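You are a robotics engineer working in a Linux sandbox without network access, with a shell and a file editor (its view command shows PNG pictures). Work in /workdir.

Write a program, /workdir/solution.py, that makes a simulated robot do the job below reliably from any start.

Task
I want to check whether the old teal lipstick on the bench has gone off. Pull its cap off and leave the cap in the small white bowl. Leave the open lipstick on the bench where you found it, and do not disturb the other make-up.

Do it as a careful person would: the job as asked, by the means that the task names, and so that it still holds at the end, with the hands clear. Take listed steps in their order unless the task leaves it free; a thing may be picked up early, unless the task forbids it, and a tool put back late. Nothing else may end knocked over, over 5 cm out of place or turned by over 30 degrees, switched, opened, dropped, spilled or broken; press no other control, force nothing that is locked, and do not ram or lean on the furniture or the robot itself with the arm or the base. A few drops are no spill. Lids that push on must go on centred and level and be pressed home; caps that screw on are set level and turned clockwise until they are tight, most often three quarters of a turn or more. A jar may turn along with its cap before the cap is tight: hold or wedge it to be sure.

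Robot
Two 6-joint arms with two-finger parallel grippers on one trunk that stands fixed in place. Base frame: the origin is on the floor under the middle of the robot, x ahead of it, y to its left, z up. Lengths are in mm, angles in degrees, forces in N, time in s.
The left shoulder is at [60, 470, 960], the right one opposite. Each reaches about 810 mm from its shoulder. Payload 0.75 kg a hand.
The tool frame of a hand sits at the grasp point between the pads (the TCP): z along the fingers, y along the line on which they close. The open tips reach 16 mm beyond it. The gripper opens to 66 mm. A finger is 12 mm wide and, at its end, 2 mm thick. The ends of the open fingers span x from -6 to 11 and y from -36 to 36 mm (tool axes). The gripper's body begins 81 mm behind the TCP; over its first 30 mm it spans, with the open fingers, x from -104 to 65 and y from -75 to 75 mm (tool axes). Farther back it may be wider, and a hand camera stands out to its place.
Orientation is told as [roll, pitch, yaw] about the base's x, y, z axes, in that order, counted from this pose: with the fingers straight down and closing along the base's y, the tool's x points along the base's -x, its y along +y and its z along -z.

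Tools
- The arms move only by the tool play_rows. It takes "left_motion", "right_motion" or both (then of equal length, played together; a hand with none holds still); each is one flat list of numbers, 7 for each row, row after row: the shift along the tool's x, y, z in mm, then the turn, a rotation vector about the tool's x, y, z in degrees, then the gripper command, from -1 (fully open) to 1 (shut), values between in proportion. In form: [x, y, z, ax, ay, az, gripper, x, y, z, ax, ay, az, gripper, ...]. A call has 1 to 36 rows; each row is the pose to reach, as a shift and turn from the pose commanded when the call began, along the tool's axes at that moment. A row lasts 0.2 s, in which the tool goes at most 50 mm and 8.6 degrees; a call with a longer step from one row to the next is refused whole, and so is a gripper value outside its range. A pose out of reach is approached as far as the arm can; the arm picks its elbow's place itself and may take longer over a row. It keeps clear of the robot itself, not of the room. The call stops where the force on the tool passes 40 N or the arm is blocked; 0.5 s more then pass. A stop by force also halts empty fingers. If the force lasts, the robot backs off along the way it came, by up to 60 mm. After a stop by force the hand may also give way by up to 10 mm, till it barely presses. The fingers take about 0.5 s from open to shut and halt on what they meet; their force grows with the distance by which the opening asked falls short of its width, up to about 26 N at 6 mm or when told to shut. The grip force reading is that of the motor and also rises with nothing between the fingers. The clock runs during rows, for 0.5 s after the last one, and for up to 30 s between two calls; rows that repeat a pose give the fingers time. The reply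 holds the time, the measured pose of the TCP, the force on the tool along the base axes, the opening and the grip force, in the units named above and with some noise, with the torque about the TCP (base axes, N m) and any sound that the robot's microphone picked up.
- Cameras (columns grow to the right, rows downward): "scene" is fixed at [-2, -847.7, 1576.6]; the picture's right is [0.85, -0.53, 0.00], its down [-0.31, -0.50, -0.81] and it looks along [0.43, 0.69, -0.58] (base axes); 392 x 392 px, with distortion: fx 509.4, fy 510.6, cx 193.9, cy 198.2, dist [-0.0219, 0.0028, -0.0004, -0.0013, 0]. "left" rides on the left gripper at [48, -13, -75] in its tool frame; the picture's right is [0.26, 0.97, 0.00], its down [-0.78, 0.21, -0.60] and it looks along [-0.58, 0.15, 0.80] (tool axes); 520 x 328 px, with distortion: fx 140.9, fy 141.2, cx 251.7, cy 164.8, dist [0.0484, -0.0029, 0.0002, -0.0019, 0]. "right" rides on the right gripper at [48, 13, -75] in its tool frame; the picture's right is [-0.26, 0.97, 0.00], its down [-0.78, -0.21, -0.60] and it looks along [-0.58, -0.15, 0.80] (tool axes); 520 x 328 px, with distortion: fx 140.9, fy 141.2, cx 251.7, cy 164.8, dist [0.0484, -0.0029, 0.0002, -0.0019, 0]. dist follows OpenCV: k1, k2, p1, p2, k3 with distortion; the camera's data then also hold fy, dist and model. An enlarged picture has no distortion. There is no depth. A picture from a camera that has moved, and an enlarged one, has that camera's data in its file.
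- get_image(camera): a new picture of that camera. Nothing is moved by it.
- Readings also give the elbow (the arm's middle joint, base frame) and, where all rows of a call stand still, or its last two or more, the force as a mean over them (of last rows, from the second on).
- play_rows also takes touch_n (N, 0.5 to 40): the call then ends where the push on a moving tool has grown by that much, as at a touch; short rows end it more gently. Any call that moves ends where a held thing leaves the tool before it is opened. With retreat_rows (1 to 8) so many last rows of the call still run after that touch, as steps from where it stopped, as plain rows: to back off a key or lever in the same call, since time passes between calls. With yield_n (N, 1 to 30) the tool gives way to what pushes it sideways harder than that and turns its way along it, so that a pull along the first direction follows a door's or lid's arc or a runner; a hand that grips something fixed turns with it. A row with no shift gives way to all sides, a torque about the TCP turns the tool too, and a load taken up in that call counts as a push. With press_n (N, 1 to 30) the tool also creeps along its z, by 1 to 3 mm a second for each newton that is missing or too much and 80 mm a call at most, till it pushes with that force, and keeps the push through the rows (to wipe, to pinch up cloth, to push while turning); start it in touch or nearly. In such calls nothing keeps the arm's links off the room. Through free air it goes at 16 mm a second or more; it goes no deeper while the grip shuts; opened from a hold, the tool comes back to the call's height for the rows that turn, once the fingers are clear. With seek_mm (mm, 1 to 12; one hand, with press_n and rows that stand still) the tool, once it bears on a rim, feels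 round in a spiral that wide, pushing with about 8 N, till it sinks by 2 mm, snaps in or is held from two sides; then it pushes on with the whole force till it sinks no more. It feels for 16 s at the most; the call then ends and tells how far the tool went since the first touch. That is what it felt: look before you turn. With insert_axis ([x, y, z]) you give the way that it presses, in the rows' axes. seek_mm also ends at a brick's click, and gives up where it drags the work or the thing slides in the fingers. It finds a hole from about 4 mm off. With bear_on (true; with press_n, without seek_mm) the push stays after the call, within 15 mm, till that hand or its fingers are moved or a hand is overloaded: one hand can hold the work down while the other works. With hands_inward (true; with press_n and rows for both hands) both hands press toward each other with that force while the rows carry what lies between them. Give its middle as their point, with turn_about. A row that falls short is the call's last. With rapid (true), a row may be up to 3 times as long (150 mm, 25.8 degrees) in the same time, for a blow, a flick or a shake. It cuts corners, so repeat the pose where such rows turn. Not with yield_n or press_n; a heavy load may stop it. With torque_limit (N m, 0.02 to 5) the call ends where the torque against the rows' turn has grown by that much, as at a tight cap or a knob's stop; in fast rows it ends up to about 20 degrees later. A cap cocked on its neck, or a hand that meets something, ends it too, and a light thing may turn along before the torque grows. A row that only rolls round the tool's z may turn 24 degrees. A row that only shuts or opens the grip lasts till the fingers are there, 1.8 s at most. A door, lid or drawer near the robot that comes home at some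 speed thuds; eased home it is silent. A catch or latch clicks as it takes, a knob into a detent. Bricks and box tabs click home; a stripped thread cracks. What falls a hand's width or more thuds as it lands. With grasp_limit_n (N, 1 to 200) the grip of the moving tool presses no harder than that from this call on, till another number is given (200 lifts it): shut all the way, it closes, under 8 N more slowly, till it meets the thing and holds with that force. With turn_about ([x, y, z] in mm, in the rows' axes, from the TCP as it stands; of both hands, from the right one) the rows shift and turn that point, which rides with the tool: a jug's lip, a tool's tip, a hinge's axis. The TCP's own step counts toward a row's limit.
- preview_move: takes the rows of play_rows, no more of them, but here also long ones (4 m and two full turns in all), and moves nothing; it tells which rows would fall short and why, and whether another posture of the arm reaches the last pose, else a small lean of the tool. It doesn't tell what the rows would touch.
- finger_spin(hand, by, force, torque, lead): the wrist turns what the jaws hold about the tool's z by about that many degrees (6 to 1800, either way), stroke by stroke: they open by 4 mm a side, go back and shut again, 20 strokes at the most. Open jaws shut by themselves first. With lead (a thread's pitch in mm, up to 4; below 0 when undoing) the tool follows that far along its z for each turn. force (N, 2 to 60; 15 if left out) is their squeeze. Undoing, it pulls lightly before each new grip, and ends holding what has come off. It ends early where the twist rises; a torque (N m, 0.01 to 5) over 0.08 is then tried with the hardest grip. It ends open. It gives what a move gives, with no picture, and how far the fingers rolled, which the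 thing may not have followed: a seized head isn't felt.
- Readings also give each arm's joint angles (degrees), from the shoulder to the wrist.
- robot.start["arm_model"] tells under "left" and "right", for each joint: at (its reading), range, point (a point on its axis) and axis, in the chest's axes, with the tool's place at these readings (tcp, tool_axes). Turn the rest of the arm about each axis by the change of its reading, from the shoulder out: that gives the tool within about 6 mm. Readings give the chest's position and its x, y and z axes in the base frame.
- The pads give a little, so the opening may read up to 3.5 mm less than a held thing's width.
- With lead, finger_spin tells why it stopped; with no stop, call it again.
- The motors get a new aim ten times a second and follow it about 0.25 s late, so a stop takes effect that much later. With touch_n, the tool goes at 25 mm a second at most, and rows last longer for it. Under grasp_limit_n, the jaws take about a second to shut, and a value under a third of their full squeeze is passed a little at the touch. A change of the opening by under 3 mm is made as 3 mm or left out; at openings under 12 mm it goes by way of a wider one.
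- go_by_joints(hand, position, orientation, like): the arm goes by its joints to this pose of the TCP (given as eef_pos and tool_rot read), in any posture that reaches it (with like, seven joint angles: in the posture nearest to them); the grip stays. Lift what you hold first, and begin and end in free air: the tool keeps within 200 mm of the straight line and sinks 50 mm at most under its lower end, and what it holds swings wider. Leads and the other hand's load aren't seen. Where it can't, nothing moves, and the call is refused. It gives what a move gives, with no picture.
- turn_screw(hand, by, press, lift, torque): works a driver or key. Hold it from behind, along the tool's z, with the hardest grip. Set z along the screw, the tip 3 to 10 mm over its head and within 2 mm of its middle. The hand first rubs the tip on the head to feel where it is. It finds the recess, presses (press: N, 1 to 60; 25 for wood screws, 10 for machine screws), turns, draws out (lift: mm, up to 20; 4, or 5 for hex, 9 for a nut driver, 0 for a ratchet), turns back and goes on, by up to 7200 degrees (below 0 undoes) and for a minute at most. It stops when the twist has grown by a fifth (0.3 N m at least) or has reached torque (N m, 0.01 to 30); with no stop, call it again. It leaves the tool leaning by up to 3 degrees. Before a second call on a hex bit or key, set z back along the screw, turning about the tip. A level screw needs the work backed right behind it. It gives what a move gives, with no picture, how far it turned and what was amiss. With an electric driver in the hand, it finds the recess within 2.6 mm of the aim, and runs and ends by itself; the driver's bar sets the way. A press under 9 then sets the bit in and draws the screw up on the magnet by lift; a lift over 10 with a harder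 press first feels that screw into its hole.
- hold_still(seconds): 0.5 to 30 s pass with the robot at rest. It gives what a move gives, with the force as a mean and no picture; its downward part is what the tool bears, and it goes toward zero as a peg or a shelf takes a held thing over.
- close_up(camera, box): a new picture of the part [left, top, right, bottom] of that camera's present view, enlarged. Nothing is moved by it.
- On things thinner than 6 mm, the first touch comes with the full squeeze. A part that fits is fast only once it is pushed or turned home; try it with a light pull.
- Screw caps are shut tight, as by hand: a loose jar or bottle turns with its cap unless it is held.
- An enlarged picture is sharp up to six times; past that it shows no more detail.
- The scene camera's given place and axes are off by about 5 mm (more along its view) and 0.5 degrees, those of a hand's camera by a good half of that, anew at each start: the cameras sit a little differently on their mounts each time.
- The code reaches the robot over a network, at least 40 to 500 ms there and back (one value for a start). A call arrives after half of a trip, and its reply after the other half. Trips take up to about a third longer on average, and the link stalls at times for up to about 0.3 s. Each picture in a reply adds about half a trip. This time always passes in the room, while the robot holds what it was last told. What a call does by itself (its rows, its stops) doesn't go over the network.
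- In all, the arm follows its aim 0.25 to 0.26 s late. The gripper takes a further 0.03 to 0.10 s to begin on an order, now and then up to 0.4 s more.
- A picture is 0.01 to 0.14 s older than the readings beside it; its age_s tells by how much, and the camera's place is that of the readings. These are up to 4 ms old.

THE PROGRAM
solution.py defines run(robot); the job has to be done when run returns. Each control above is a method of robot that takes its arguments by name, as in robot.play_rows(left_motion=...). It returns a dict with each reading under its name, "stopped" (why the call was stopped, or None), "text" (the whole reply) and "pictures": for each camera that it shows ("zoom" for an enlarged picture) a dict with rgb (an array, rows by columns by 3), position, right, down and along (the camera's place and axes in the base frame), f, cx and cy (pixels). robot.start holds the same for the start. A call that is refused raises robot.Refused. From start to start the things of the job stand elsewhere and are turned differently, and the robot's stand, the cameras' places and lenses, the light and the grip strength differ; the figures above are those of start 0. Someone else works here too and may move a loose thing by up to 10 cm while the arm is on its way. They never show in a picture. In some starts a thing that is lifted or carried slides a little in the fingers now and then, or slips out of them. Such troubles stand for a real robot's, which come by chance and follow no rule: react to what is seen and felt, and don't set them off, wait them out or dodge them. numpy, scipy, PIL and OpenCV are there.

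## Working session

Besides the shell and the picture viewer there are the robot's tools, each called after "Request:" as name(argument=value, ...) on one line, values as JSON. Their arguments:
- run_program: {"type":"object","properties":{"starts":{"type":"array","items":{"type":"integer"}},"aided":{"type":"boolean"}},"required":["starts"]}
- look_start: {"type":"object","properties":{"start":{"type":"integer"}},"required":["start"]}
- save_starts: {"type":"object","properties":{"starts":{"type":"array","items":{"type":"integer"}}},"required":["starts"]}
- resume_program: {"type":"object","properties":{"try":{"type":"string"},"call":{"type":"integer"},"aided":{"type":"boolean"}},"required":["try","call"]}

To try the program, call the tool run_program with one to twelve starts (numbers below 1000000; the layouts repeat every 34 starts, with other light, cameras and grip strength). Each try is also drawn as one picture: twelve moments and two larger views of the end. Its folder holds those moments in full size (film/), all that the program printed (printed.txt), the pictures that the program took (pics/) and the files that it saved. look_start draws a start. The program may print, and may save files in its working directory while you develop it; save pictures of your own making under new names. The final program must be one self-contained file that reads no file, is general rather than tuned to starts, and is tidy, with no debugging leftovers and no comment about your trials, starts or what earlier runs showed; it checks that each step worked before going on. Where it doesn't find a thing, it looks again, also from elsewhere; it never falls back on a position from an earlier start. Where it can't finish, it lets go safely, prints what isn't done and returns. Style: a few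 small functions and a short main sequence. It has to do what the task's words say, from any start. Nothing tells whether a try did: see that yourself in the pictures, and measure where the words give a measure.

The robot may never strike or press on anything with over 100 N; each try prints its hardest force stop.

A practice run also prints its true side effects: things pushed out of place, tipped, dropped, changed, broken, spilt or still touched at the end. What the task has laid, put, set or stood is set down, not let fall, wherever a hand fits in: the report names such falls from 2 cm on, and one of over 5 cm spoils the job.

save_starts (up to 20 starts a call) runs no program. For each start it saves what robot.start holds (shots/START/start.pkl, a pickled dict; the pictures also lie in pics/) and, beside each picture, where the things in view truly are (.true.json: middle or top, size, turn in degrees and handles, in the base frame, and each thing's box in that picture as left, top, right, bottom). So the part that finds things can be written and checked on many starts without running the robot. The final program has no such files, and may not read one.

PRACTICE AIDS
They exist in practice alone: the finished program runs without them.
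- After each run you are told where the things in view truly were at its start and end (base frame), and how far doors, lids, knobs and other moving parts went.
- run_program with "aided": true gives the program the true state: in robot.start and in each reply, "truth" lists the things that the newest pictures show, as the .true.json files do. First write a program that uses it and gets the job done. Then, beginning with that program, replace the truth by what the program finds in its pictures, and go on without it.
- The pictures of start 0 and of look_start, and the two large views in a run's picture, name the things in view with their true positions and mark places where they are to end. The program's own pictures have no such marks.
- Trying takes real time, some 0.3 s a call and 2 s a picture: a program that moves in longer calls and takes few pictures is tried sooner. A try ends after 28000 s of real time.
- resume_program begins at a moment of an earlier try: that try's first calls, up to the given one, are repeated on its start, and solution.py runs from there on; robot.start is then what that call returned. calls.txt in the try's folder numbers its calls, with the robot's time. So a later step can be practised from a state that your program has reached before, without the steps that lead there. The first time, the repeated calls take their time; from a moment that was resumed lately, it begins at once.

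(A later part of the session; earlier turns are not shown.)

```bash
cd /workdir && cat src/30_arm.py src/40_main.py src/90_dev.py; cat tools/build.sh tools/show.sh; ls
```

```text
class Arm:
    """One soft arm. Its poses are its readings, set level by what its camera has seen."""
    JOINTS = [0, 1, 3, 4, 5, 6]
    WRIST = 199.7                                                   # from the wrist to the TCP
    DEAD_BAND = np.array([0.12, 1.0, 0.33, 0.15, 0.15, 0.0])        # degrees that friction takes
    STIFFNESS = np.array([160, 170, 300, 80, 80, 40]) * 1000.0      # N mm a radian

    def __init__(self, robot, name):
        self.robot, self.name = robot, name
        self.model = {key: np.array(value, float)
                      for key, value in robot.start["arm_model"][name].items()}
        self.chest = np.array(robot.start["chest position"], float)
        self.side = 1 if name == "left" else -1
        self.eye = np.array([48.0, -13.0 * self.side, -75.0])
        self.tilt = np.eye(3)
        self.opening = 66.0
        self.note(robot.start)
        self.command = self.rest = self.angles
        self.lens = robot.start["pictures"][name]
        self.sight = {key: self.axes.T @ self.lens[key] for key in ("right", "down", "along")}

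    def note(self, reply):
        self.position = np.array(reply[f"{self.name}_eef_pos"], float)
        rotation = Rotation.from_euler("xyz", reply[f"{self.name}_tool_rot"], degrees=True)
        self.read_axes = rotation.as_matrix() * [-1, 1, -1]
        self.width = reply[f"{self.name}_gripper_width"]
        self.text = reply["text"]
        angles = np.array(reply[f"{self.name}_joint angles"], float)[self.JOINTS]
        self.angles = self.solve(angles, self.position, self.read_axes)

    @property
    def axes(self):
        return self.tilt @ self.read_axes

    def kinematics(self, angles):
        """The tool's position and axes at these joint angles, and their Jacobian."""
        rotation, shift, hinges, pivots = np.eye(3), np.zeros(3), [], []
        for angle, j in zip(angles, self.JOINTS):
            axis, point = unit(self.model["axis"][j]), self.model["point"][j]
            hinges.append(rotation @ axis)
            pivots.append(rotation @ point + shift)
            rotation = rotation @ turn(axis * (angle - self.model["at"][j]))
            shift = pivots[-1] - rotation @ point
        tcp = rotation @ self.model["tcp"] + shift
        jacobian = np.c_[np.radians(np.cross(hinges, tcp - np.array(pivots))), hinges].T
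        axes = rotation @ Rotation.from_matrix(self.model["tool_axes"].T).as_matrix()
        return tcp + self.chest, axes, jacobian

    def solve(self, angles, position, axes):
        for _ in range(8):
            at, turned, jacobian = self.kinematics(angles)
            error = np.r_[position - at, turn_between(turned, axes)]
            angles = angles + np.linalg.solve(jacobian.T @ jacobian + 1e-3 * np.eye(6),
                                              jacobian.T @ error)
        return angles

    def play(self, aims):
        """Take the joints' command through these angles. False if the arm was stopped."""
        origin, frame, _ = self.kinematics(self.command)
        lead_in = np.linspace(self.command, aims[0], int(np.abs(aims[0] - self.command).max() / 2) + 2)
        rows = [[*frame.T @ (position - origin), *frame.T @ turn_between(frame, axes),
                 1 - self.opening / 33]
                for position, axes, _ in map(self.kinematics, [*lead_in[1:-1], *aims, aims[-1]])]
        reply = self.robot.play_rows(**{f"{self.name}_motion": np.ravel(rows).tolist()})
        self.note(reply)
        self.command = self.angles if reply["stopped"] else aims[-1]
        return not reply["stopped"]

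    def move(self, position, axes=None, pace=20):
        """Go in a straight line, each joint's command leading it by its dead band."""
        way = position - self.position
        spin = np.zeros(3) if axes is None else turn_between(self.axes, axes)
        count = int(np.clip(max(np.linalg.norm(way) / pace, np.linalg.norm(spin) / 4), 2, 33)) + 1
        angles, aims, band = self.angles, [], self.DEAD_BAND
        lead = np.clip(self.command - angles, -band, band)
        for share in np.sin(np.linspace(0, np.pi / 2, count + 1)[1:]) ** 2:
            before = angles
            angles = self.solve(angles, self.position + share * way,
                                self.tilt.T @ turn(share * spin) @ self.axes)
            lead = np.clip(lead + np.clip(15 * (angles - before), -band, band), -band, band)
            aims.append(angles + lead)
        arrived = self.play(aims)
        self.rest = self.angles
        self.command = self.angles + lead * arrived
        return arrived

    def nudge(self, shift):
        """Shift the fingertips a little across their length by the wrist alone."""
        axes = turn(np.degrees(np.cross(self.axes[:, 2], shift) / self.WRIST)) @ self.axes
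        self.move(self.position + self.WRIST * (axes - self.axes)[:, 2], axes)

    def push(self, force):
        """Wind the joints up so that the hand, held where it last came to rest, pushes upward."""
        levers = np.degrees(self.kinematics(self.rest)[2][2])
        return self.play([self.rest + np.degrees(levers * force / self.STIFFNESS)])

    def grip(self, opening):
        self.opening = opening
        self.play([self.command])

    def holds(self):
        return 2 * RADIUS - 5 < self.width < 2 * RADIUS + 3

    def camera(self, pic):
        return {**pic, "position": self.position + self.axes @ self.eye,
                **{key: self.axes @ axis for key, axis in self.sight.items()}}

    def look(self, points=None):
        """A picture by the hand's camera, enlarged to the given points."""
        if points is None:
            return self.camera(self.robot.get_image(camera=self.name)["pictures"][self.name])
        box = box_round(self.camera(self.lens), points)
        return self.camera(self.robot.close_up(camera=self.name, box=box)["pictures"]["zoom"])

    def place_eye(self, pic):
        """Correct the camera's place on the hand by where it sees the fingertips."""
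        shift, match = fit_outline(
            pic, pic["rgb"][..., 0].astype(float),
            lambda x: finger_outlines(self.position + self.axes @ x, self.axes, self.width),
            np.zeros(3), 5, 9)
        if match > 0.7:
            self.eye -= shift
        return self.camera(pic)

    def level(self, point, upright):
        """Take this seen direction to be straight up. Gives the seen point's place after that."""
        fix = turn(np.degrees(np.cross(upright, UP)))
        self.tilt = fix @ self.tilt
        return self.position + fix @ (point - self.position)


class Unfinished(Exception):
    """A step could not be done."""


HOLDS = {"left": (42, 6), "right": (35, 59)}    # slope of the fingers, height of their tips
TIP = np.array([8.5, 0.0, 16.0])                # the lower corner of the fingertips
SHARED = np.array([520.0, 0.0, BENCH])          # the middle of what both arms reach


def heading(axes):
    return unit(axes[:, 2] * [1, 1, 0])


def hold_pose(arm, foot, slope, height):
    """The pose with the fingertips so high over foot, from the arm's own side as reach allows."""
    shoulder = arm.chest + arm.model["point"][1]
    for azimuth in range(85, 20, -5):
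        axes = turn(-arm.side * azimuth * UP) @ turn([0, slope - 90, 0]) * [-1, 1, -1]
        position = foot + height * UP - axes @ TIP
        if np.linalg.norm(position - arm.WRIST * axes[:, 2] - shoulder) < 582:
            break
    return position, axes


def stand_off(arm, foot, back=65):
    """Hover behind foot, high over everything on the bench."""
    position, axes = hold_pose(arm, foot, HOLDS[arm.name][0], 115)
    arm.move(position - back * heading(axes), axes)


def measure_lipstick(arm, foot, reach, height=LENGTH):
    """Measure the standing lipstick, within reach of foot, and level the arm by it."""
    def axis(x):
        return turn(x[3] * ahead + x[4] * np.cross(UP, ahead)) @ UP

    ahead = heading(arm.axes)
    pic = arm.look(grid(foot, RADIUS + reach, 2 * (RADIUS + reach), (-reach, height + reach)))
    middle = foot + height / 2 * UP
    x, match = fit_outline(
        pic, without_print(pic, middle),
        lambda x: lipstick_outlines(pic["position"], x[:3], axis(x), height), np.r_[foot, 0, 0],
        [reach] * 3 + [3, 3 if reach > 8 else 0.3 if height == LENGTH else 0.05],
        reach * pixels_per_mm(pic, middle))
    return arm.level(x[:3], axis(x)) if match > 0.6 else None


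def spot_lipstick(pic, near, half):
    middle, score = spot_tube(pic, grid(near + LENGTH / 2 * UP, half, 3), UP, LENGTH)
    print("    spot", middle, score)
    return middle - LENGTH / 2 * UP if score > 0.35 else None


def find_lipstick(robot, arms):
    """Hover with both hands by the lipstick. Gives its foot as each hand measures it."""
    guess = None
    for _ in range(5):
        if guess is None:
            guess = spot_lipstick(robot.get_image(camera="scene")["pictures"]["scene"], SHARED, 210)
        back = 150 if guess is None else 65
        guess = SHARED if guess is None else np.r_[guess[:2], BENCH]
        shift = guess[1] - np.mean([arm.position[1] for arm in arms])
        for arm in arms[::1 if shift > 0 else -1]:
            stand_off(arm, guess, back)
        feet = []
        for arm in arms:
            foot = spot_lipstick(arm.place_eye(arm.look()), guess, 180)
            feet.append(None if foot is None else measure_lipstick(arm, foot, 10))
        found = [foot for foot in feet if foot is not None]
        if len(found) == 2 and back == 65 and np.linalg.norm((np.mean(found, 0) - guess)[:2]) < 35:
            return feet
        guess = np.mean(found, 0) if found else None
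    raise Unfinished("the teal lipstick was not found standing on the bench")


def take(arm, foot):
    """Close in on the lipstick, looking after each step, and grip it. True if it is held."""
    for back in (30, 12, 0, None, None):
        position, axes = hold_pose(arm, foot, *HOLDS[arm.name])
        error = axes.T @ (position - arm.position)
        if back is not None or abs(error[2]) > 3.5:
            arm.move(position - (back or 0) * axes[:, 2], axes)
        elif abs(error[1]) > 1.2 or abs(error[0]) > 2:
            arm.nudge(position - arm.position)
        else:
            break
        foot = measure_lipstick(arm, foot, 8 if back == 30 else 4, LENGTH if arm.name == "right" else 45)
        if foot is None:
            return False
    print("    final", axes.T @ (hold_pose(arm, foot, *HOLDS[arm.name])[0] - arm.position))
    arm.grip(0)
    arm.push(-2)
    return arm.holds()


def let_go(arm, opening=66):
    """Open the hand and take it straight up."""
    arm.grip(opening)
    arm.move(arm.position + 30 * UP, pace=10)
    arm.move(np.r_[arm.position[:2], max(arm.position[2], BENCH + 130)] - 60 * heading(arm.axes))


def pull_cap(left, right):
    """Pull ever harder while the left hand bears down, then draw the cap off the sleeve."""
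    seated, axes, apart = right.position, right.axes, (right.position - left.position)[2]
    for force in np.arange(7, 38, 2.5):
        left.push(-max(force - 7, 3))
        if "pop" in left.text:
            break
        right.push(force)
        if "pop" in right.text or (right.position - left.position)[2] > apart + 8:
            break
    else:
        raise Unfinished("the cap did not come off")
    left.push(-3)
    for _ in range(3):
        if right.position[2] < seated[2] + 51:
            right.move(seated + 57 * UP, axes, pace=6)
    right.move(right.position - 35 * heading(axes))


def over_bowl(arm, bowl, height, back=0):
    position, axes = hold_pose(arm, bowl, HOLDS["right"][0], HOLDS["right"][1] - LENGTH + CAP + height)
    arm.move(position - back * heading(axes), axes, pace=20 if height > BOWL_HEIGHT else 10)


def see_bowl(arm, near):
    pic = arm.look()
    foot, score = spot_bowl(pic, grid(near, 160, 4, (-6, 6)))
    print("    bowl", foot, score)
    if score < 0.4:
        return None
    foot, match = fit_bowl(pic, foot)
    return foot if match > 0.35 else None


def run(robot):
    arms = left, right = Arm(robot, "left"), Arm(robot, "right")
    for _ in range(3):
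        left_foot, right_foot = find_lipstick(robot, arms)
        if take(right, right_foot) and take(left, left_foot):
            break
        let_go(right)
    pull_cap(left, right)
    views = [robot.start["pictures"]["scene"], robot.get_image(camera="scene")["pictures"]["scene"]]
    found = [spot_bowl(pic, grid(SHARED, 400, 4)) for pic in views]
    print("scene bowl", found)
    bowl, score = found[1] if found[1][1] > 0.8 else found[0]
    if score < 0.7:
        bowl = SHARED - [0, 220, 0]
    bowl = np.r_[bowl[:2], right_foot[2]]
    over_bowl(right, bowl, 80, 75)
    let_go(left, 50)
    left.look()
    for height, back in ((80, 75), (58, 15)):
        if not right.holds():
            break
        if back < 70:
            over_bowl(right, bowl, height, back)
        seen = see_bowl(right, bowl)
        bowl = bowl if seen is None else seen
    if right.holds():
        over_bowl(right, bowl, 55)
    if right.holds():
        over_bowl(right, bowl, BOWL_FLOOR - 2)
    if not right.holds():
        print("SLIPPED")
        robot.get_image(camera="scene"); left.look(); right.look()
        return
    right.look()
    let_go(right, 32)
    right.look()


# ---- development only ----
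import pickle as _pk
np.set_printoptions(precision=1, suppress=True, linewidth=200)
_run, _fit, _LOG, _N = run, fit_outline, [], [0]


def _tru(r):
    out = []
    for t in r.get("truth") or []:
        if (t["name"] in ("lipstick", "lipstick cap") and min(t["size"]) >= 21.5 and max(t["size"]) < 70) or t["name"] == "small bowl":
            out.append(f"{t['name'].split()[-1]}{t['centre']} t{t.get('tilt')} z{t.get('foot_top_z')}")
    return " ".join(out).replace(".0", "")


class _Spy:
    def __init__(s, robot):
        s.r, s.start, s.Refused, s.n = robot, robot.start, robot.Refused, 0

    def __getattr__(s, name):
        def call(**k):
            import sys
            r = getattr(s.r, name)(**k)
            s.n += 1
            f = sys._getframe(1); who = []
            while f and f.f_code.co_name != "run":
                who.append(f.f_code.co_name); f = f.f_back
            who = "<".join(w for w in who if w not in ("play", "_m", "_l", "_p"))
            if name == "play_rows":
                for h in ("left", "right"):
                    if h + "_motion" in k:
                        ex = [l for l in r["text"].split("\n") if not l.startswith(("left_", "right_", "chest", "time", "left joints", "right joints"))]
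                        print(f"[{s.n}] t={r['time']} {who} {h[0].upper()} p={r[h+'_eef_pos']} r={r[h+'_tool_rot']} F={r[h+'_ft_force']} w={r[h+'_gripper_width']} g={r[h+'_gripper_force']}", r["stopped"] or "", ex or "")
            else:
                print(f"[{s.n}] {who} {name} {k.get('camera')} {_tru(r)}")
            return r
        return call


def fit_outline(pic, image, curves, guess, spread, reach):
    x, q = _fit(pic, image, curves, guess, spread, reach)
    _N[0] += 1
    print(f"    fit{_N[0]} {x} d={x - guess} match {q:.2f}")
    v = np.ascontiguousarray(pic["rgb"][..., ::-1])
    for c, col in ((curves(np.array(guess, float)), (255, 100, 0)), (curves(x), (0, 0, 255))):
        for u in np.clip(np.nan_to_num(project(pic, np.vstack(c))), -9, 999):
            cv2.circle(v, (int(round(u[0])), int(round(u[1]))), 0, col, -1)
    cv2.imwrite("fit%02d.png" % _N[0], v)
    return x, q


_move, _look, _push = Arm.move, Arm.look, Arm.push


def _m(self, position, axes=None, *a, **k):
    ok = _move(self, position, axes, *a, **k)
    print("    err", self.position - position, "" if axes is None else turn_between(axes, self.axes), "tilt", turn_between(np.eye(3), self.tilt))
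    return ok


def _l(self, *a, **k):
    pic = _look(self, *a, **k)
    _LOG.append(dict(n=self.robot.n, name=self.name, pic=pic, position=self.position, axes=self.axes, width=self.width))
    return pic


def _p(self, force):
    ok = _push(self, force)
    print("    push", force)
    if _WATCH and self.name == "right":
        self.robot.get_image(camera="left")
    return ok


_WATCH = False
Arm.move, Arm.look, Arm.push = _m, _l, _p


def run(robot):
    print("START", _tru(robot.start))
    try:
        _run(_Spy(robot))
    finally:
        _pk.dump(_LOG, open("log.pkl", "wb"))
#!/bin/bash
cd /workdir
if [ "$1" = final ]; then cat src/[1-8]*.py > solution.py; else cat src/[1-9]*.py > solution.py; fi
python -m py_compile solution.py && wc -l solution.py
#!/bin/bash
# compact log of a run
sed -e 's/ F=\[/ F[/; s/, /,/g; s/measure_lipstick/ml/; s/close_up //; s/get_image //' runs/$1*/printed.txt | cut -c1-${2:-190}
__pycache__
pics
runs
shots
solution.py
src
start0
tools
view
```

```bash
cd /workdir && ls runs | tail -20; tools/show.sh 014_start0 170
```

```text
002_start1
004_start2
005_start2
006_start2
007_start2
008_start2
009_start8
010_start3
010_start8
011_start8
012_start8
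013_start4
013_start8
014_start0
014_start1
014_start11
014_start12
014_start5
014_start7
START lipstick[530,-7,749] t0 z[735,763] bowl[563,-222,756] t0 z[735,776] cap[530,-7,787] t0 z[764,810]
[1] find_lipstick scene lipstick[530,-7,749] t0 z[735,763] bowl[563,-222,756] t0 z[735,776] cap[530,-7,787] t0 z[764,810]
    spot [520.   -9.  772.5] 0.7858055
[2] t=6.2 move<stand_off<find_lipstick R p=[511.0,-82.4,859.3] r=[2.1,-54.8,83.1] F[-17.6,-7.5,4.3] w=66.0 g=0.0  
    err [-2.6 -0.4 -6.8] [-0.1  1.2 -0.2] tilt [0. 0. 0.]
[3] t=11.9 move<stand_off<find_lipstick L p=[512.3,61.6,863.1] r=[-0.8,-48.1,-84.1] F[-17.3,9.5,3.0] w=66.0 g=0.0  
    err [-1.5 -0.3 -3.9] [-0.2  0.5  0.3] tilt [0. 0. 0.]
[4] look<find_lipstick left lipstick[530,-7,749] t0 z[735,763] bowl[563,-222,756] t0 z[735,776] cap[530,-7,787] t0 z[764,810]
    fit1 [-1.2 -1.4 -0.6] d=[-1.2 -1.4 -0.6] match 0.95
    spot [523.  -24.  772.5] 0.55159587
[5] look<ml<find_lipstick left lipstick[530,-7,749] t0 z[735,763] bowl[563,-222,756] t0 z[735,776] cap[530,-7,787] t0 z[764,810]
    fit2 [523.5 -10.2 740.6   2.4   3.8] d=[ 0.5 13.8  5.6  2.4  3.8] match 0.58
[6] look<find_lipstick right lipstick[530,-7,749] t0 z[735,763] bowl[563,-222,756] t0 z[735,776] cap[530,-7,787] t0 z[764,810]
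    fit3 [-3.8 -1.5  3.9] d=[-3.8 -1.5  3.9] match 0.89
    spot [523.  -18.  772.5] 0.94574064
[7] look<ml<find_lipstick right lipstick[530,-7,749] t0 z[735,763] bowl[563,-222,756] t0 z[735,776] cap[530,-7,787] t0 z[764,810]
    fit4 [527.4  -5.2 728.2  -2.5   3.2] d=[ 4.4 12.8 -6.8 -2.5  3.2] match 0.96
[8] t=14.5 move<stand_off<find_lipstick L p=[515.2,73.8,859.6] r=[-0.6,-47.4,-84.9] F[17.3,-10.7,-7.1] w=66.0 g=0.0  
    err [-0.9  0.4 -7.4] [ 0.6  0.5 -0.3] tilt [0. 0. 0.]
[9] t=16.0 move<stand_off<find_lipstick R p=[515.9,-71.3,861.3] r=[-4.2,-51.5,88.8] F[-0.8,-3.0,-7.6] w=66.0 g=0.1  
    err [-0.  -0.8 -4.8] [-0.2 -0.1  0.4] tilt [3.4 2.3 0. ]
[10] look<find_lipstick left lipstick[530,-7,749] t0 z[735,763] bowl[563,-222,756] t0 z[735,776] cap[530,-7,787] t0 z[764,810]
    fit5 [0. 0. 0.] d=[0. 0. 0.] match 0.95
    spot [519.3  11.5 772.5] 0.5928825
[11] look<ml<find_lipstick left lipstick[530,-7,749] t0 z[735,763] bowl[563,-222,756] t0 z[735,776] cap[530,-7,787] t0 z[764,810]
    fit6 [523.1  -9.9 726.7   2.4   3.3] d=[  3.8 -21.4  -8.3   2.4   3.3] match 0.89
[12] look<find_lipstick right lipstick[530,-7,749] t0 z[735,763] bowl[563,-222,756] t0 z[735,776] cap[530,-7,787] t0 z[764,810]
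    fit7 [-0. -0.  0.] d=[-0. -0.  0.] match 0.88
    spot [522.3  -9.5 772.5] 0.9714454
[13] look<ml<find_lipstick right lipstick[530,-7,749] t0 z[735,763] bowl[563,-222,756] t0 z[735,776] cap[530,-7,787] t0 z[764,810]
    fit8 [524.3   3.  732.5  -0.1  -0.3] d=[ 2.  12.5 -2.5 -0.1 -0.3] match 0.94
[14] t=18.8 move<take R p=[520.4,-29.3,829.6] r=[-5.2,-52.2,89.2] F[-17.1,-11.8,4.5] w=66.0 g=0.1  
    err [-0.8  1.1  5.1] [ 0.2 -0.5 -0. ] tilt [ 3.1  2.4 -0. ]
[15] look<ml<take right lipstick[530,-7,749] t0 z[735,763] bowl[563,-222,756] t0 z[735,776] cap[530,-7,787] t0 z[764,810]
    fit9 [524.9  -0.1 732.7  -0.   -0.1] d=[ 0.9 -2.4  0.6 -0.  -0.1] match 0.93
[16] t=20.5 move<take R p=[524.8,-18.3,814.7] r=[-4.2,-51.8,88.3] F[-18.0,-11.7,6.4] w=66.0 g=0.0  
    err [ 1.5 -0.1  0. ] [-0.3  0.1 -0.1] tilt [ 3.   2.4 -0. ]
[17] look<ml<take right lipstick[530,-7,749] t0 z[735,763] bowl[563,-222,756] t0 z[735,776] cap[530,-7,787] t0 z[764,810]
    fit10 [525.1  -1.3 732.7  -0.1  -0.2] d=[ 0.2 -1.1  0.1 -0.1 -0.2] match 0.95
[18] t=22.4 move<take R p=[524.8,-9.2,806.8] r=[-4.0,-52.3,88.2] F[-17.4,-13.5,7.3] w=66.0 g=0.1  
    err [ 0.6  0.5 -1. ] [ 0.   0.3 -0. ] tilt [ 2.9  2.5 -0. ]
[19] look<ml<take right lipstick[530,-7,749] t0 z[735,763] bowl[563,-222,756] t0 z[735,776] cap[530,-7,787] t0 z[764,810]
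    fit11 [525.5  -0.9 732.    0.1   0.2] d=[ 0.5  0.6 -0.7  0.1  0.2] match 0.96
    final [-0.5 -0.1  0. ]
[20] t=24.1 grip<take R p=[526.1,-7.5,808.7] r=[-4.7,-53.0,88.5] F[-1.2,-1.4,3.8] w=21.2 g=26.3  
[21] t=25.2 push<take R p=[526.1,-8.4,807.4] r=[-4.5,-52.6,88.4] F[7.3,4.2,-0.6] w=21.2 g=25.8  
    push -2
[22] t=27.2 move<take L p=[516.7,10.3,781.2] r=[4.0,-45.1,-88.2] F[-17.0,13.2,7.3] w=66.0 g=0.0  
    err [ 1.  -0.3  6.3] [-0.4 -0.5 -0.3] tilt [-3.5  2.1  0. ]
[23] look<ml<take left lipstick[531,-7,749] t1 z[735,764] bowl[563,-222,756] t0 z[735,776] cap[531,-7,787] t1 z[764,810]
    fit12 [521.4 -13.8 732.9  -0.8  -0. ] d=[ 3.1  4.   1.1 -0.8 -0. ] match 0.92
[24] t=29.0 move<take L p=[521.6,1.1,764.6] r=[2.7,-44.7,-86.7] F[-17.7,14.0,7.7] w=66.0 g=0.0  
    err [ 0.9 -0.2  0.6] [ 0.1 -0.3  0.2] tilt [-3.4  1.3 -0. ]
[25] look<ml<take left lipstick[531,-7,749] t1 z[735,764] bowl[563,-222,756] t0 z[735,776] cap[531,-7,787] t1 z[764,810]
    fit13 [522.1 -12.7 732.6   0.   -0. ] d=[ 0.1  1.1 -0.3  0.  -0. ] match 0.94
[26] t=30.7 move<take L p=[521.4,-6.0,755.2] r=[1.9,-44.6,-86.5] F[-19.0,14.4,7.4] w=66.0 g=0.1  
    err [-0.2  0.5 -0.4] [ 0.1  0.3 -0.2] tilt [-3.4  1.3 -0. ]
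[27] look<ml<take left lipstick[531,-7,749] t1 z[735,764] bowl[563,-222,756] t0 z[735,776] cap[531,-7,787] t1 z[764,810]
    fit14 [522.4 -12.  732.2   0.   -0. ] d=[ 0.2  0.7 -0.4  0.  -0. ] match 0.93
    final [ 0.1  0.4 -0.2]
[28] t=32.5 grip<take L p=[521.5,-6.1,754.6] r=[2.0,-44.4,-86.6] F[-17.7,13.0,8.3] w=20.6 g=26.4  
[29] t=33.5 push<take L p=[521.4,-6.0,754.7] r=[1.9,-44.4,-86.6] F[-11.8,7.7,5.0] w=20.6 g=26.2  
    push -2
[30] t=34.5 push<pull_cap L p=[521.4,-6.1,754.7] r=[1.9,-44.5,-86.6] F[-11.5,8.6,5.7] w=20.6 g=25.5  
    push -3
[31] t=35.6 push<pull_cap R p=[525.7,-8.5,807.8] r=[-4.3,-52.6,88.2] F[0.1,1.0,-8.3] w=21.2 g=26.0  
    push 7.0
[32] t=36.6 push<pull_cap L p=[521.7,-6.2,755.2] r=[1.9,-44.6,-86.6] F[-9.7,7.5,6.8] w=20.6 g=25.5  
    push -3
[33] t=37.7 push<pull_cap R p=[526.1,-8.6,808.8] r=[-4.4,-52.6,88.3] F[-5.7,-3.2,-9.1] w=21.2 g=25.5  
    push 9.5
[34] t=38.7 push<pull_cap L p=[522.7,-6.5,756.1] r=[1.8,-44.9,-86.2] F[-5.4,3.2,7.7] w=20.6 g=26.2  
    push -5.0
[35] t=40.0 push<pull_cap R p=[526.5,-9.2,809.4] r=[-4.6,-52.6,88.6] F[-6.2,-4.3,-12.6] w=21.2 g=26.0  
    push 12.0
[36] t=41.0 push<pull_cap L p=[523.0,-7.1,756.9] r=[1.9,-44.8,-86.2] F[-3.6,2.3,10.5] w=20.6 g=26.1  
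    push -7.5
[37] t=42.0 push<pull_cap R p=[528.5,-6.2,821.3] r=[-5.1,-53.6,88.7] F[-0.5,-1.3,-10.1] w=21.2 g=25.9  ['heard: pop']
    push 14.5
[38] t=43.0 push<pull_cap L p=[525.3,-3.4,754.4] r=[1.8,-44.5,-86.0] F[-6.4,4.7,4.4] w=20.6 g=25.4  
    push -3
[39] t=45.5 move<pull_cap R p=[524.7,-10.1,857.9] r=[-4.2,-52.2,88.1] F[-1.3,-1.9,-8.8] w=21.2 g=26.3  
    err [-1.4 -1.7 -6.5] [-0.4  0.2 -0. ] tilt [ 3.1  2.4 -0. ]
[40] t=47.0 move<pull_cap R p=[525.2,-7.2,864.0] r=[-4.4,-52.8,88.7] F[0.3,1.7,-9.2] w=21.2 g=26.2  
    err [-0.9  1.2 -0.4] [0.2 0.  0.4] tilt [ 3.1  2.4 -0. ]
[41] t=48.6 move<pull_cap R p=[524.7,-41.8,868.4] r=[-4.5,-53.3,88.5] F[20.1,12.5,-7.8] w=21.2 g=25.7  
    err [2.7 0.2 4.4]  tilt [ 3.1  2.4 -0. ]
[42]  scene lipstick[529,-9,749] t0 z[735,764] bowl[563,-222,756] t0 z[735,776] cap[530,-40,848] t1 z[825,871]
scene bowl [(array([ 552.,-224., 735.]),np.float32(0.999966)),(array([ 552.,-224., 735.]),np.float32(0.9976848))]
[43] t=52.5 move<over_bowl R p=[541.3,-304.6,861.8] r=[-4.2,-53.0,88.5] F[-12.1,1.2,3.3] w=21.2 g=25.9  
    err [-3.4  2.3  3.6] [0.9 0.  0.1] tilt [ 3.1  2.4 -0. ]
[44] t=53.8 grip<let_go L p=[520.8,-7.1,753.5] r=[1.8,-44.2,-86.5] F[2.1,-0.6,2.0] w=49.6 g=0.0  
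[45] t=55.4 move<let_go L p=[520.3,-6.8,775.0] r=[0.8,-43.8,-85.7] F[19.5,-16.0,-12.1] w=49.6 g=0.0  
    err [-0.5  0.3 -8.5]  tilt [-3.4  1.4 -0. ]
[46] t=57.5 move<let_go L p=[516.1,52.3,866.6] r=[0.7,-43.9,-85.5] F[18.9,-13.2,-7.0] w=49.6 g=0.1  
    err [-0.2 -0.8  1.6]  tilt [-3.4  1.4 -0. ]
[47] look left lipstick[529,-9,749] t0 z[735,763] bowl[563,-222,756] t0 z[735,776] cap[547,-302,843] t0 z[820,866]
[48] look<see_bowl right lipstick[529,-9,749] t0 z[735,763] bowl[563,-222,756] t0 z[735,776] cap[547,-302,843] t0 z[820,866]
    bowl [ 552.  -216.   726.1] 0.5754278
    fit15 [ 553.2 -221.7  732.5] d=[ 1.2 -5.7  6.4] match 0.86
[49] t=59.6 move<over_bowl R p=[550.8,-246.1,835.6] r=[-4.7,-51.9,88.9] F[-16.5,-3.4,4.9] w=21.2 g=26.6  
    err [-0.4 -1.3 -1. ] [-0.2 -0.3  0.1] tilt [ 3.1  2.4 -0. ]
[50] look<see_bowl right lipstick[529,-9,749] t0 z[735,763] bowl[563,-222,756] t0 z[735,776] cap[556,-244,817] t1 z[793,840]
    bowl [ 553.2 -233.7  738.5] 0.6381848
    fit16 [ 556.4 -221.7  732.3] d=[ 3.2 12.  -6.2] match 0.93
[51] t=61.4 move<over_bowl R p=[556.7,-229.7,833.1] r=[-4.6,-52.0,88.6] F[-17.3,-3.5,4.4] w=21.2 g=26.2  
    err [ 1.   0.2 -0.3] [-0.1 -0.2 -0.1] tilt [ 3.1  2.4 -0. ]
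[52] t=63.4 move<over_bowl R p=[556.2,-229.3,784.6] r=[-4.0,-52.3,87.9] F[-15.8,-2.8,8.2] w=21.2 g=25.9  
    err [0.5 0.6 2.2] [ 0.2  0.2 -0.3] tilt [ 3.1  2.4 -0. ]
[53] look right lipstick[529,-9,749] t0 z[735,763] bowl[563,-222,756] t0 z[735,776] cap[561,-227,765] t1 z[742,789]
[54] t=64.9 grip<let_go R p=[556.3,-229.6,783.6] r=[-3.6,-52.1,87.4] F[-17.1,-3.0,6.1] w=32.1 g=0.1  
[55] t=66.5 move<let_go R p=[556.7,-230.0,809.0] r=[-3.2,-51.8,87.2] F[15.8,3.7,-9.5] w=32.1 g=0.1  
    err [ 0.4 -0.4 -4.6]  tilt [ 3.1  2.4 -0. ]
[56] t=68.4 move<let_go R p=[550.7,-289.9,867.9] r=[-3.4,-52.2,87.5] F[18.2,2.0,-8.3] w=32.1 g=0.1  
    err [-0.9 -0.1  2.9]  tilt [ 3.1  2.4 -0. ]
[57] look right lipstick[529,-9,749] t0 z[735,763] bowl[563,-222,756] t0 z[735,776] cap[561,-228,765] t0 z[742,788]
```

Request:
run_program(starts=[6,9,10,13,14,15,16,17], aided=true)

```text
start 6: the program ran to its end; ended at 66 s after 52 calls; force stops 0; side effects: none; picture: runs/015_start6/film.png
truly, at the start (base frame, mm): lipstick middle [495.0, 28.0, 749.0], turned -45.0 degrees; small bowl middle [567.0, -178.0, 756.0], turned -157.0 degrees; lipstick cap middle [495.0, 28.0, 787.0], turned -45.0 degrees; lipstick middle [487.0, 164.0, 744.0], turned -111.0 degrees; lipstick middle [487.0, 219.0, 745.0], turned -7.0 degrees; lipstick cap middle [523.0, 150.0, 744.0], turned -111.0 degrees; lipstick cap middle [492.0, 257.0, 745.0], turned -7.0 degrees; lipstick middle [589.0, 104.0, 745.0], turned -64.0 degrees
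truly, at the end (base frame, mm): lipstick middle [494.0, 26.0, 749.0], turned -45.0 degrees; small bowl middle [567.0, -178.0, 756.0], turned -157.0 degrees; party pink lipstick sleeve middle [494.0, 26.0, 784.0], turned to -0.0 degrees (shut 0.0, open 300.0); lipstick cap middle [566.0, -181.0, 765.0], turned -36.0 degrees; lipstick cap middle [523.0, 150.0, 744.0], turned -111.0 degrees; lipstick middle [487.0, 164.0, 744.0], turned -111.0 degrees; lipstick middle [589.0, 104.0, 745.0], turned -64.0 degrees; lipstick middle [487.0, 219.0, 745.0], turned -7.0 degrees; lipstick cap middle [622.0, 121.0, 745.0], turned -64.0 degrees; lipstick cap middle [492.0, 257.0, 745.0], turned -7.0 degrees; lipstick cap middle [716.0, 120.0, 745.0], turned -173.0 degrees; lipstick middle [711.0, 157.0, 745.0], turned -173.0 degrees; lipstick middle [532.0, 324.0, 745.0], turned -78.0 degrees; lipstick cap middle [569.0, 332.0, 745.0], turned -78.0 degrees; lip gloss middle [722.0, -10.0, 743.0], turned -72.0 degrees; liquid lipstick middle [779.0, -110.0, 743.0], turned -21.0 degrees
truly, parts that move: party pink lipstick sleeve turns from 0 (shut) to 300 (open) degrees: -0 at the start, -0 to -0 on the way, -0 at the end; right bench drawer slides from 0 (shut) to 320 (open) mm: 0 at the start, 0 to 0 on the way, 0 at the end
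(1.0)), (array([ 568., -184.,  735.]), np.float32(1.0))]
[38] t=49.7 move<over_bowl R p=[559.6, -264.2, 865.5] r=[-1.2, -53.4, 85.9] F=[-17.2, 0.2, 3.2] w=21.0 g=22.9  
    err [-1.1  2.7  5.8] [ 0.8  0.4 -0.1] tilt [ 2.4  0.9 -0. ]
[39] t=51.0 grip<let_go L p=[507.9, 42.8, 766.9] r=[-0.9, -50.4, -84.2] F=[-4.6, 0.9, 4.5] w=50.0 g=0.0  
[40] t=52.6 move<let_go L p=[506.4, 44.1, 789.8] r=[-1.5, -49.9, -83.9] F=[15.1, -10.7, -11.4] w=50.0 g=0.0  
    err [-1.5  1.3 -7.1]  tilt [ 2.6 -0.6  0. ]
[41] t=54.5 move<let_go L p=[501.8, 103.5, 867.3] r=[-1.4, -50.3, -83.9] F=[14.2, -8.5, -8.1] w=50.0 g=0.1  
    err [ 0.5 -0.4  2.3]  tilt [ 2.6 -0.6  0. ]
[42] look get_image left lipstick[494, 26, 749] t0 z[735, 763] bowl[567, -178, 756] t0 z[735, 776] cap[562, -256, 844] t0 z[821, 868]
[43] look<see_bowl get_image right lipstick[494, 26, 749] t0 z[735, 763] bowl[567, -178, 756] t0 z[735, 776] cap[562, -256, 844] t0 z[821, 867]
    bowl [ 560.  -196.   739.5] 0.6713731
    fit11 [ 564.7 -184.4  735.3] d=[ 4.7 11.6 -4.3] match 0.89
[44] t=56.6 move<over_bowl R p=[562.3, -208.4, 838.9] r=[-2.5, -52.6, 87.1] F=[-17.7, -4.7, 4.7] w=21.0 g=22.8  
    err [-0.3 -0.9 -0.5] [-0.  -0.4  0.1] tilt [ 2.4  0.9 -0. ]
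[45] look<see_bowl get_image right lipstick[494, 26, 749] t0 z[735, 763] bowl[567, -178, 756] t0 z[735, 776] cap[565, -200, 817] t1 z[794, 841]
    bowl [ 564.7 -176.4  729.3] 0.69935286
    fit12 [ 564.7 -183.   733.6] d=[ 0.  -6.6  4.3] match 0.94
[46] t=58.3 move<over_bowl R p=[564.5, -191.4, 834.2] r=[-2.5, -52.5, 87.2] F=[-16.4, -6.2, 5.2] w=21.0 g=22.6  
    err [ 0.5 -0.2 -0.5] [-0.1 -0.4  0.2] tilt [ 2.4  0.9 -0. ]
[47] t=60.4 move<over_bowl R p=[564.4, -189.9, 786.1] r=[-1.2, -52.9, 86.0] F=[-16.5, -5.4, 8.4] w=21.0 g=23.5  
    err [0.4 1.3 2.4] [0.3 0.4 0. ] tilt [ 2.4  0.9 -0. ]
[48] look get_image right lipstick[494, 26, 749] t0 z[735, 763] bowl[567, -178, 756] t0 z[735, 776] cap[567, -181, 765] t1 z[742, 789]
[49] t=62.2 grip<let_go R p=[564.6, -189.5, 786.4] r=[-1.7, -53.0, 86.7] F=[0.6, 0.4, 1.1] w=32.2 g=0.1  
[50] t=63.9 move<let_go R p=[563.3, -190.3, 809.2] r=[-1.2, -52.6, 86.1] F=[14.3, 3.5, -9.4] w=32.2 g=0.0  
    err [-1.3 -0.8 -7.2]  tilt [ 2.4  0.9 -0. ]
[51] t=65.8 move<let_go R p=[559.0, -250.9, 865.9] r=[-1.4, -53.0, 86.5] F=[18.8, 3.9, -8.1] w=32.2 g=0.0  
    err [ 0.5 -0.8  0.9]  tilt [ 2.4  0.9 -0. ]
[52] look get_image right lipstick[494, 26, 749] t0 z[735, 763] bowl[567, -178, 756] t0 z[735, 776] cap[566, -181, 765] t0 z[742, 788]

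start 9: the program ran to its end; ended at 69 s after 51 calls; force stops 2, the hardest at 40 N; side effects: drawer old was pushed out of place; picture: runs/015_start9/film.png
truly, at the start (base frame, mm): lipstick middle [566.0, 29.0, 749.0], turned -45.0 degrees; small bowl middle [692.0, -157.0, 756.0], turned 152.0 degrees; lipstick cap middle [566.0, 29.0, 787.0], turned -45.0 degrees; lipstick middle [558.0, 164.0, 744.0], turned -111.0 degrees; lipstick middle [558.0, 220.0, 745.0], turned -7.0 degrees; lipstick cap middle [562.0, 257.0, 745.0], turned -7.0 degrees; lipstick cap middle [593.0, 151.0, 744.0], turned -111.0 degrees; lipstick middle [603.0, 324.0, 745.0], turned -78.0 degrees; left bench drawer middle [369.0, 253.0, 631.0], slid to 0.0 (shut 0.0, open 320.0); lip cream tube middle [516.0, 435.0, 745.0], turned -123.0 degrees; lipstick middle [659.0, 105.0, 745.0], turned -64.0 degrees; lipstick cap middle [640.0, 332.0, 745.0], turned -78.0 degrees; lipstick cap middle [693.0, 121.0, 745.0], turned -64.0 degrees; lip colour pan middle [463.0, 534.0, 741.0], turned -51.0 degrees
truly, at the end (base frame, mm): lipstick middle [558.0, -16.0, 747.0], turned 7.0 degrees; small bowl middle [693.0, -157.0, 756.0], turned 152.0 degrees; lipstick cap middle [691.0, -153.0, 765.0], turned -56.0 degrees; lipstick cap middle [593.0, 151.0, 744.0], turned -111.0 degrees; lipstick middle [558.0, 164.0, 744.0], turned -111.0 degrees; lipstick middle [659.0, 105.0, 745.0], turned -64.0 degrees; party pink lipstick sleeve middle [561.0, -51.0, 745.0], turned to 0.1 degrees (shut 0.0, open 300.0); party pink lipstick tip middle [561.0, -58.0, 744.0], slid to 0.0 (shut 0.0, open 15.0); lipstick middle [558.0, 220.0, 745.0], turned -7.0 degrees;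 lipstick cap middle [693.0, 121.0, 745.0], turned -64.0 degrees; lipstick cap middle [562.0, 257.0, 745.0], turned -7.0 degrees; liquid lipstick middle [850.0, -110.0, 743.0], turned -21.0 degrees; lipstick cap middle [787.0, 120.0, 745.0], turned -173.0 degrees; lipstick middle [782.0, 158.0, 745.0], turned -173.0 degrees; lip gloss middle [793.0, -10.0, 743.0], turned -72.0 degrees; lipstick middle [603.0, 324.0, 745.0], turned -78.0 degrees
truly, parts that move: left bench drawer slides from 0 (shut) to 320 (open) mm: 0 at the start, 0 to 0 on the way, 0 at the end; right bench drawer slides from 0 (shut) to 320 (open) mm: 0 at the start, 0 to 0 on the way, 0 at the end; party pink lipstick sleeve turns from 0 (shut) to 300 (open) degrees: 0.1 at the start, 0.1 to 0.1 on the way, 0.1 at the end; party pink lipstick tip slides from 0 (shut) to 15 (open) mm: 0 at the start, 0 to 0 on the way, 0 at the end
39] t=54.8 move<let_go L p=[553.5, 16.6, 794.6] r=[-5.0, -46.6, -82.2] F=[24.8, -15.5, -9.8] w=49.5 g=0.0  ['stops so far: 2, the hardest at 40 N']
    err [-2.2 -5.3  1.2]  tilt [-2.3 -2.8  0. ]
[40] t=56.9 move<let_go L p=[548.0, 75.1, 866.6] r=[-5.0, -46.9, -82.3] F=[19.5, -10.0, -6.9] w=49.5 g=0.0  ['stops so far: 2, the hardest at 40 N']
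    err [-2.  -1.4  1.6]  tilt [-2.3 -2.8  0. ]
[41] look get_image left lipstick[558, -16, 747] t95 z[731, 763] bowl[692, -157, 756] t0 z[735, 776] cap[661, -243, 845] t11 z[820, 871]
[42] look<see_bowl get_image right lipstick[558, -16, 747] t95 z[731, 763] bowl[692, -157, 756] t0 z[735, 776] cap[661, -243, 845] t11 z[820, 871]
    bowl [ 676.  -168.   738.9] 0.70157576
    fit11 [ 681.9 -158.9  735.4] d=[ 5.9  9.1 -3.5] match 0.82
[43] t=59.1 move<over_bowl R p=[671.8, -181.6, 839.1] r=[-2.5, -51.8, 67.2] F=[-24.0, -7.7, 4.8] w=21.0 g=26.5  ['stops so far: 2, the hardest at 40 N']
    err [-0.3 -1.6 -0.5] [-0.1 -0.2  0.2] tilt [ 3.4 -0.1  0. ]
[44] look<see_bowl get_image right lipstick[558, -16, 747] t95 z[731, 763] bowl[692, -157, 756] t0 z[735, 776] cap[680, -176, 817] t10 z[792, 843]
    bowl [ 677.9 -166.9  741.4] 0.74357295
    fit12 [ 684.  -157.2  734.1] d=[ 6.1  9.7 -7.3] match 0.89
[45] t=60.9 move<over_bowl R p=[680.6, -164.7, 833.4] r=[-2.3, -51.4, 66.7] F=[-30.2, -9.0, 4.6] w=21.0 g=26.5  ['stops so far: 2, the hardest at 40 N']
    err [ 0.  -0.  -1.9] [-0.4  0.1 -0.1] tilt [ 3.4 -0.1  0. ]
[46] t=62.8 move<over_bowl R p=[681.2, -163.4, 788.3] r=[-1.8, -52.2, 66.0] F=[-27.7, -7.5, 10.2] w=21.0 g=25.8  ['stops so far: 2, the hardest at 40 N']
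    err [0.6 1.3 4. ] [ 0.4  0.1 -0.4] tilt [ 3.4 -0.1  0. ]
[47] look get_image right lipstick[558, -16, 747] t95 z[731, 763] bowl[693, -157, 756] t0 z[735, 776] cap[689, -157, 767] t10 z[741, 792]
[48] t=64.5 grip<let_go R p=[681.3, -163.3, 788.3] r=[-1.9, -52.2, 66.0] F=[-0.4, 0.3, 0.4] w=32.0 g=0.1  ['stops so far: 2, the hardest at 40 N']
[49] t=66.2 move<let_go R p=[679.4, -164.0, 805.8] r=[-1.3, -51.7, 65.6] F=[29.6, 9.7, -11.5] w=32.0 g=0.1  ['stops so far: 2, the hardest at 40 N']
    err [ -1.9  -0.7 -12.5]  tilt [ 3.4 -0.1  0. ]
[50] t=68.3 move<let_go R p=[654.5, -217.8, 867.6] r=[-1.2, -51.8, 65.6] F=[25.6, 6.8, -7.7] w=32.0 g=0.1  ['stops so far: 2, the hardest at 40 N']
    err [0.5 0.6 2.6]  tilt [ 3.4 -0.1  0. ]
[51] look get_image right lipstick[558, -16, 747] t95 z[731, 763] bowl[693, -157, 756] t0 z[735, 776] cap[691, -153, 765] t0 z[742, 788]

start 10: the program ran to its end; ended at 56 s after 47 calls; force stops 0; side effects: none; picture: runs/015_start10/film.png
truly, at the start (base frame, mm): lipstick middle [566.0, 28.0, 749.0], turned -45.0 degrees; small bowl middle [591.0, -187.0, 756.0], turned 149.0 degrees; lipstick cap middle [566.0, 28.0, 787.0], turned -45.0 degrees
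truly, at the end (base frame, mm): lipstick middle [565.0, 28.0, 749.0], turned -45.0 degrees; small bowl middle [591.0, -187.0, 756.0], turned 149.0 degrees; party pink lipstick tip middle [565.0, 28.0, 791.0], slid to 0.0 (shut 0.0, open 15.0); party pink lipstick sleeve middle [565.0, 28.0, 784.0], turned to 0.1 degrees (shut 0.0, open 300.0); lipstick cap middle [592.0, -189.0, 765.0], turned -39.0 degrees; lipstick cap middle [593.0, 150.0, 744.0], turned -111.0 degrees; lipstick middle [558.0, 164.0, 744.0], turned -111.0 degrees; lipstick middle [659.0, 104.0, 745.0], turned -64.0 degrees; lipstick middle [558.0, 219.0, 745.0], turned -7.0 degrees; lipstick cap middle [693.0, 121.0, 745.0], turned -64.0 degrees; lipstick cap middle [562.0, 257.0, 745.0], turned -7.0 degrees; lipstick cap middle [787.0, 120.0, 745.0], turned -173.0 degrees; lipstick middle [782.0, 157.0, 745.0], turned -173.0 degrees; lipstick cap middle [640.0, 332.0, 745.0], turned -78.0 degrees; lip gloss middle [793.0, -10.0, 743.0], turned -72.0 degrees; lip liner middle [736.0, 289.0, 740.0], turned -131.0 degrees
truly, parts that move: left bench drawer slides from 0 (shut) to 320 (open) mm: 0 at the start, 0 to 0 on the way, 0 at the end; party pink lipstick sleeve turns from 0 (shut) to 300 (open) degrees: 0.1 at the start, 0.1 to 0.1 on the way, 0.1 at the end; right bench drawer slides from 0 (shut) to 320 (open) mm: 0 at the start, 0 to 0 on the way, 0 at the end; party pink lipstick tip slides from 0 (shut) to 15 (open) mm: 0 at the start, 0 to 0 on the way, 0 at the end
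2(1.0)), (array([ 592., -184.,  735.]), np.float32(0.7736219))]
[33] t=41.2 move<over_bowl R p=[579.3, -260.0, 868.6] r=[2.5, -55.3, 82.9] F=[-11.4, 0.5, -1.9] w=21.1 g=29.4  
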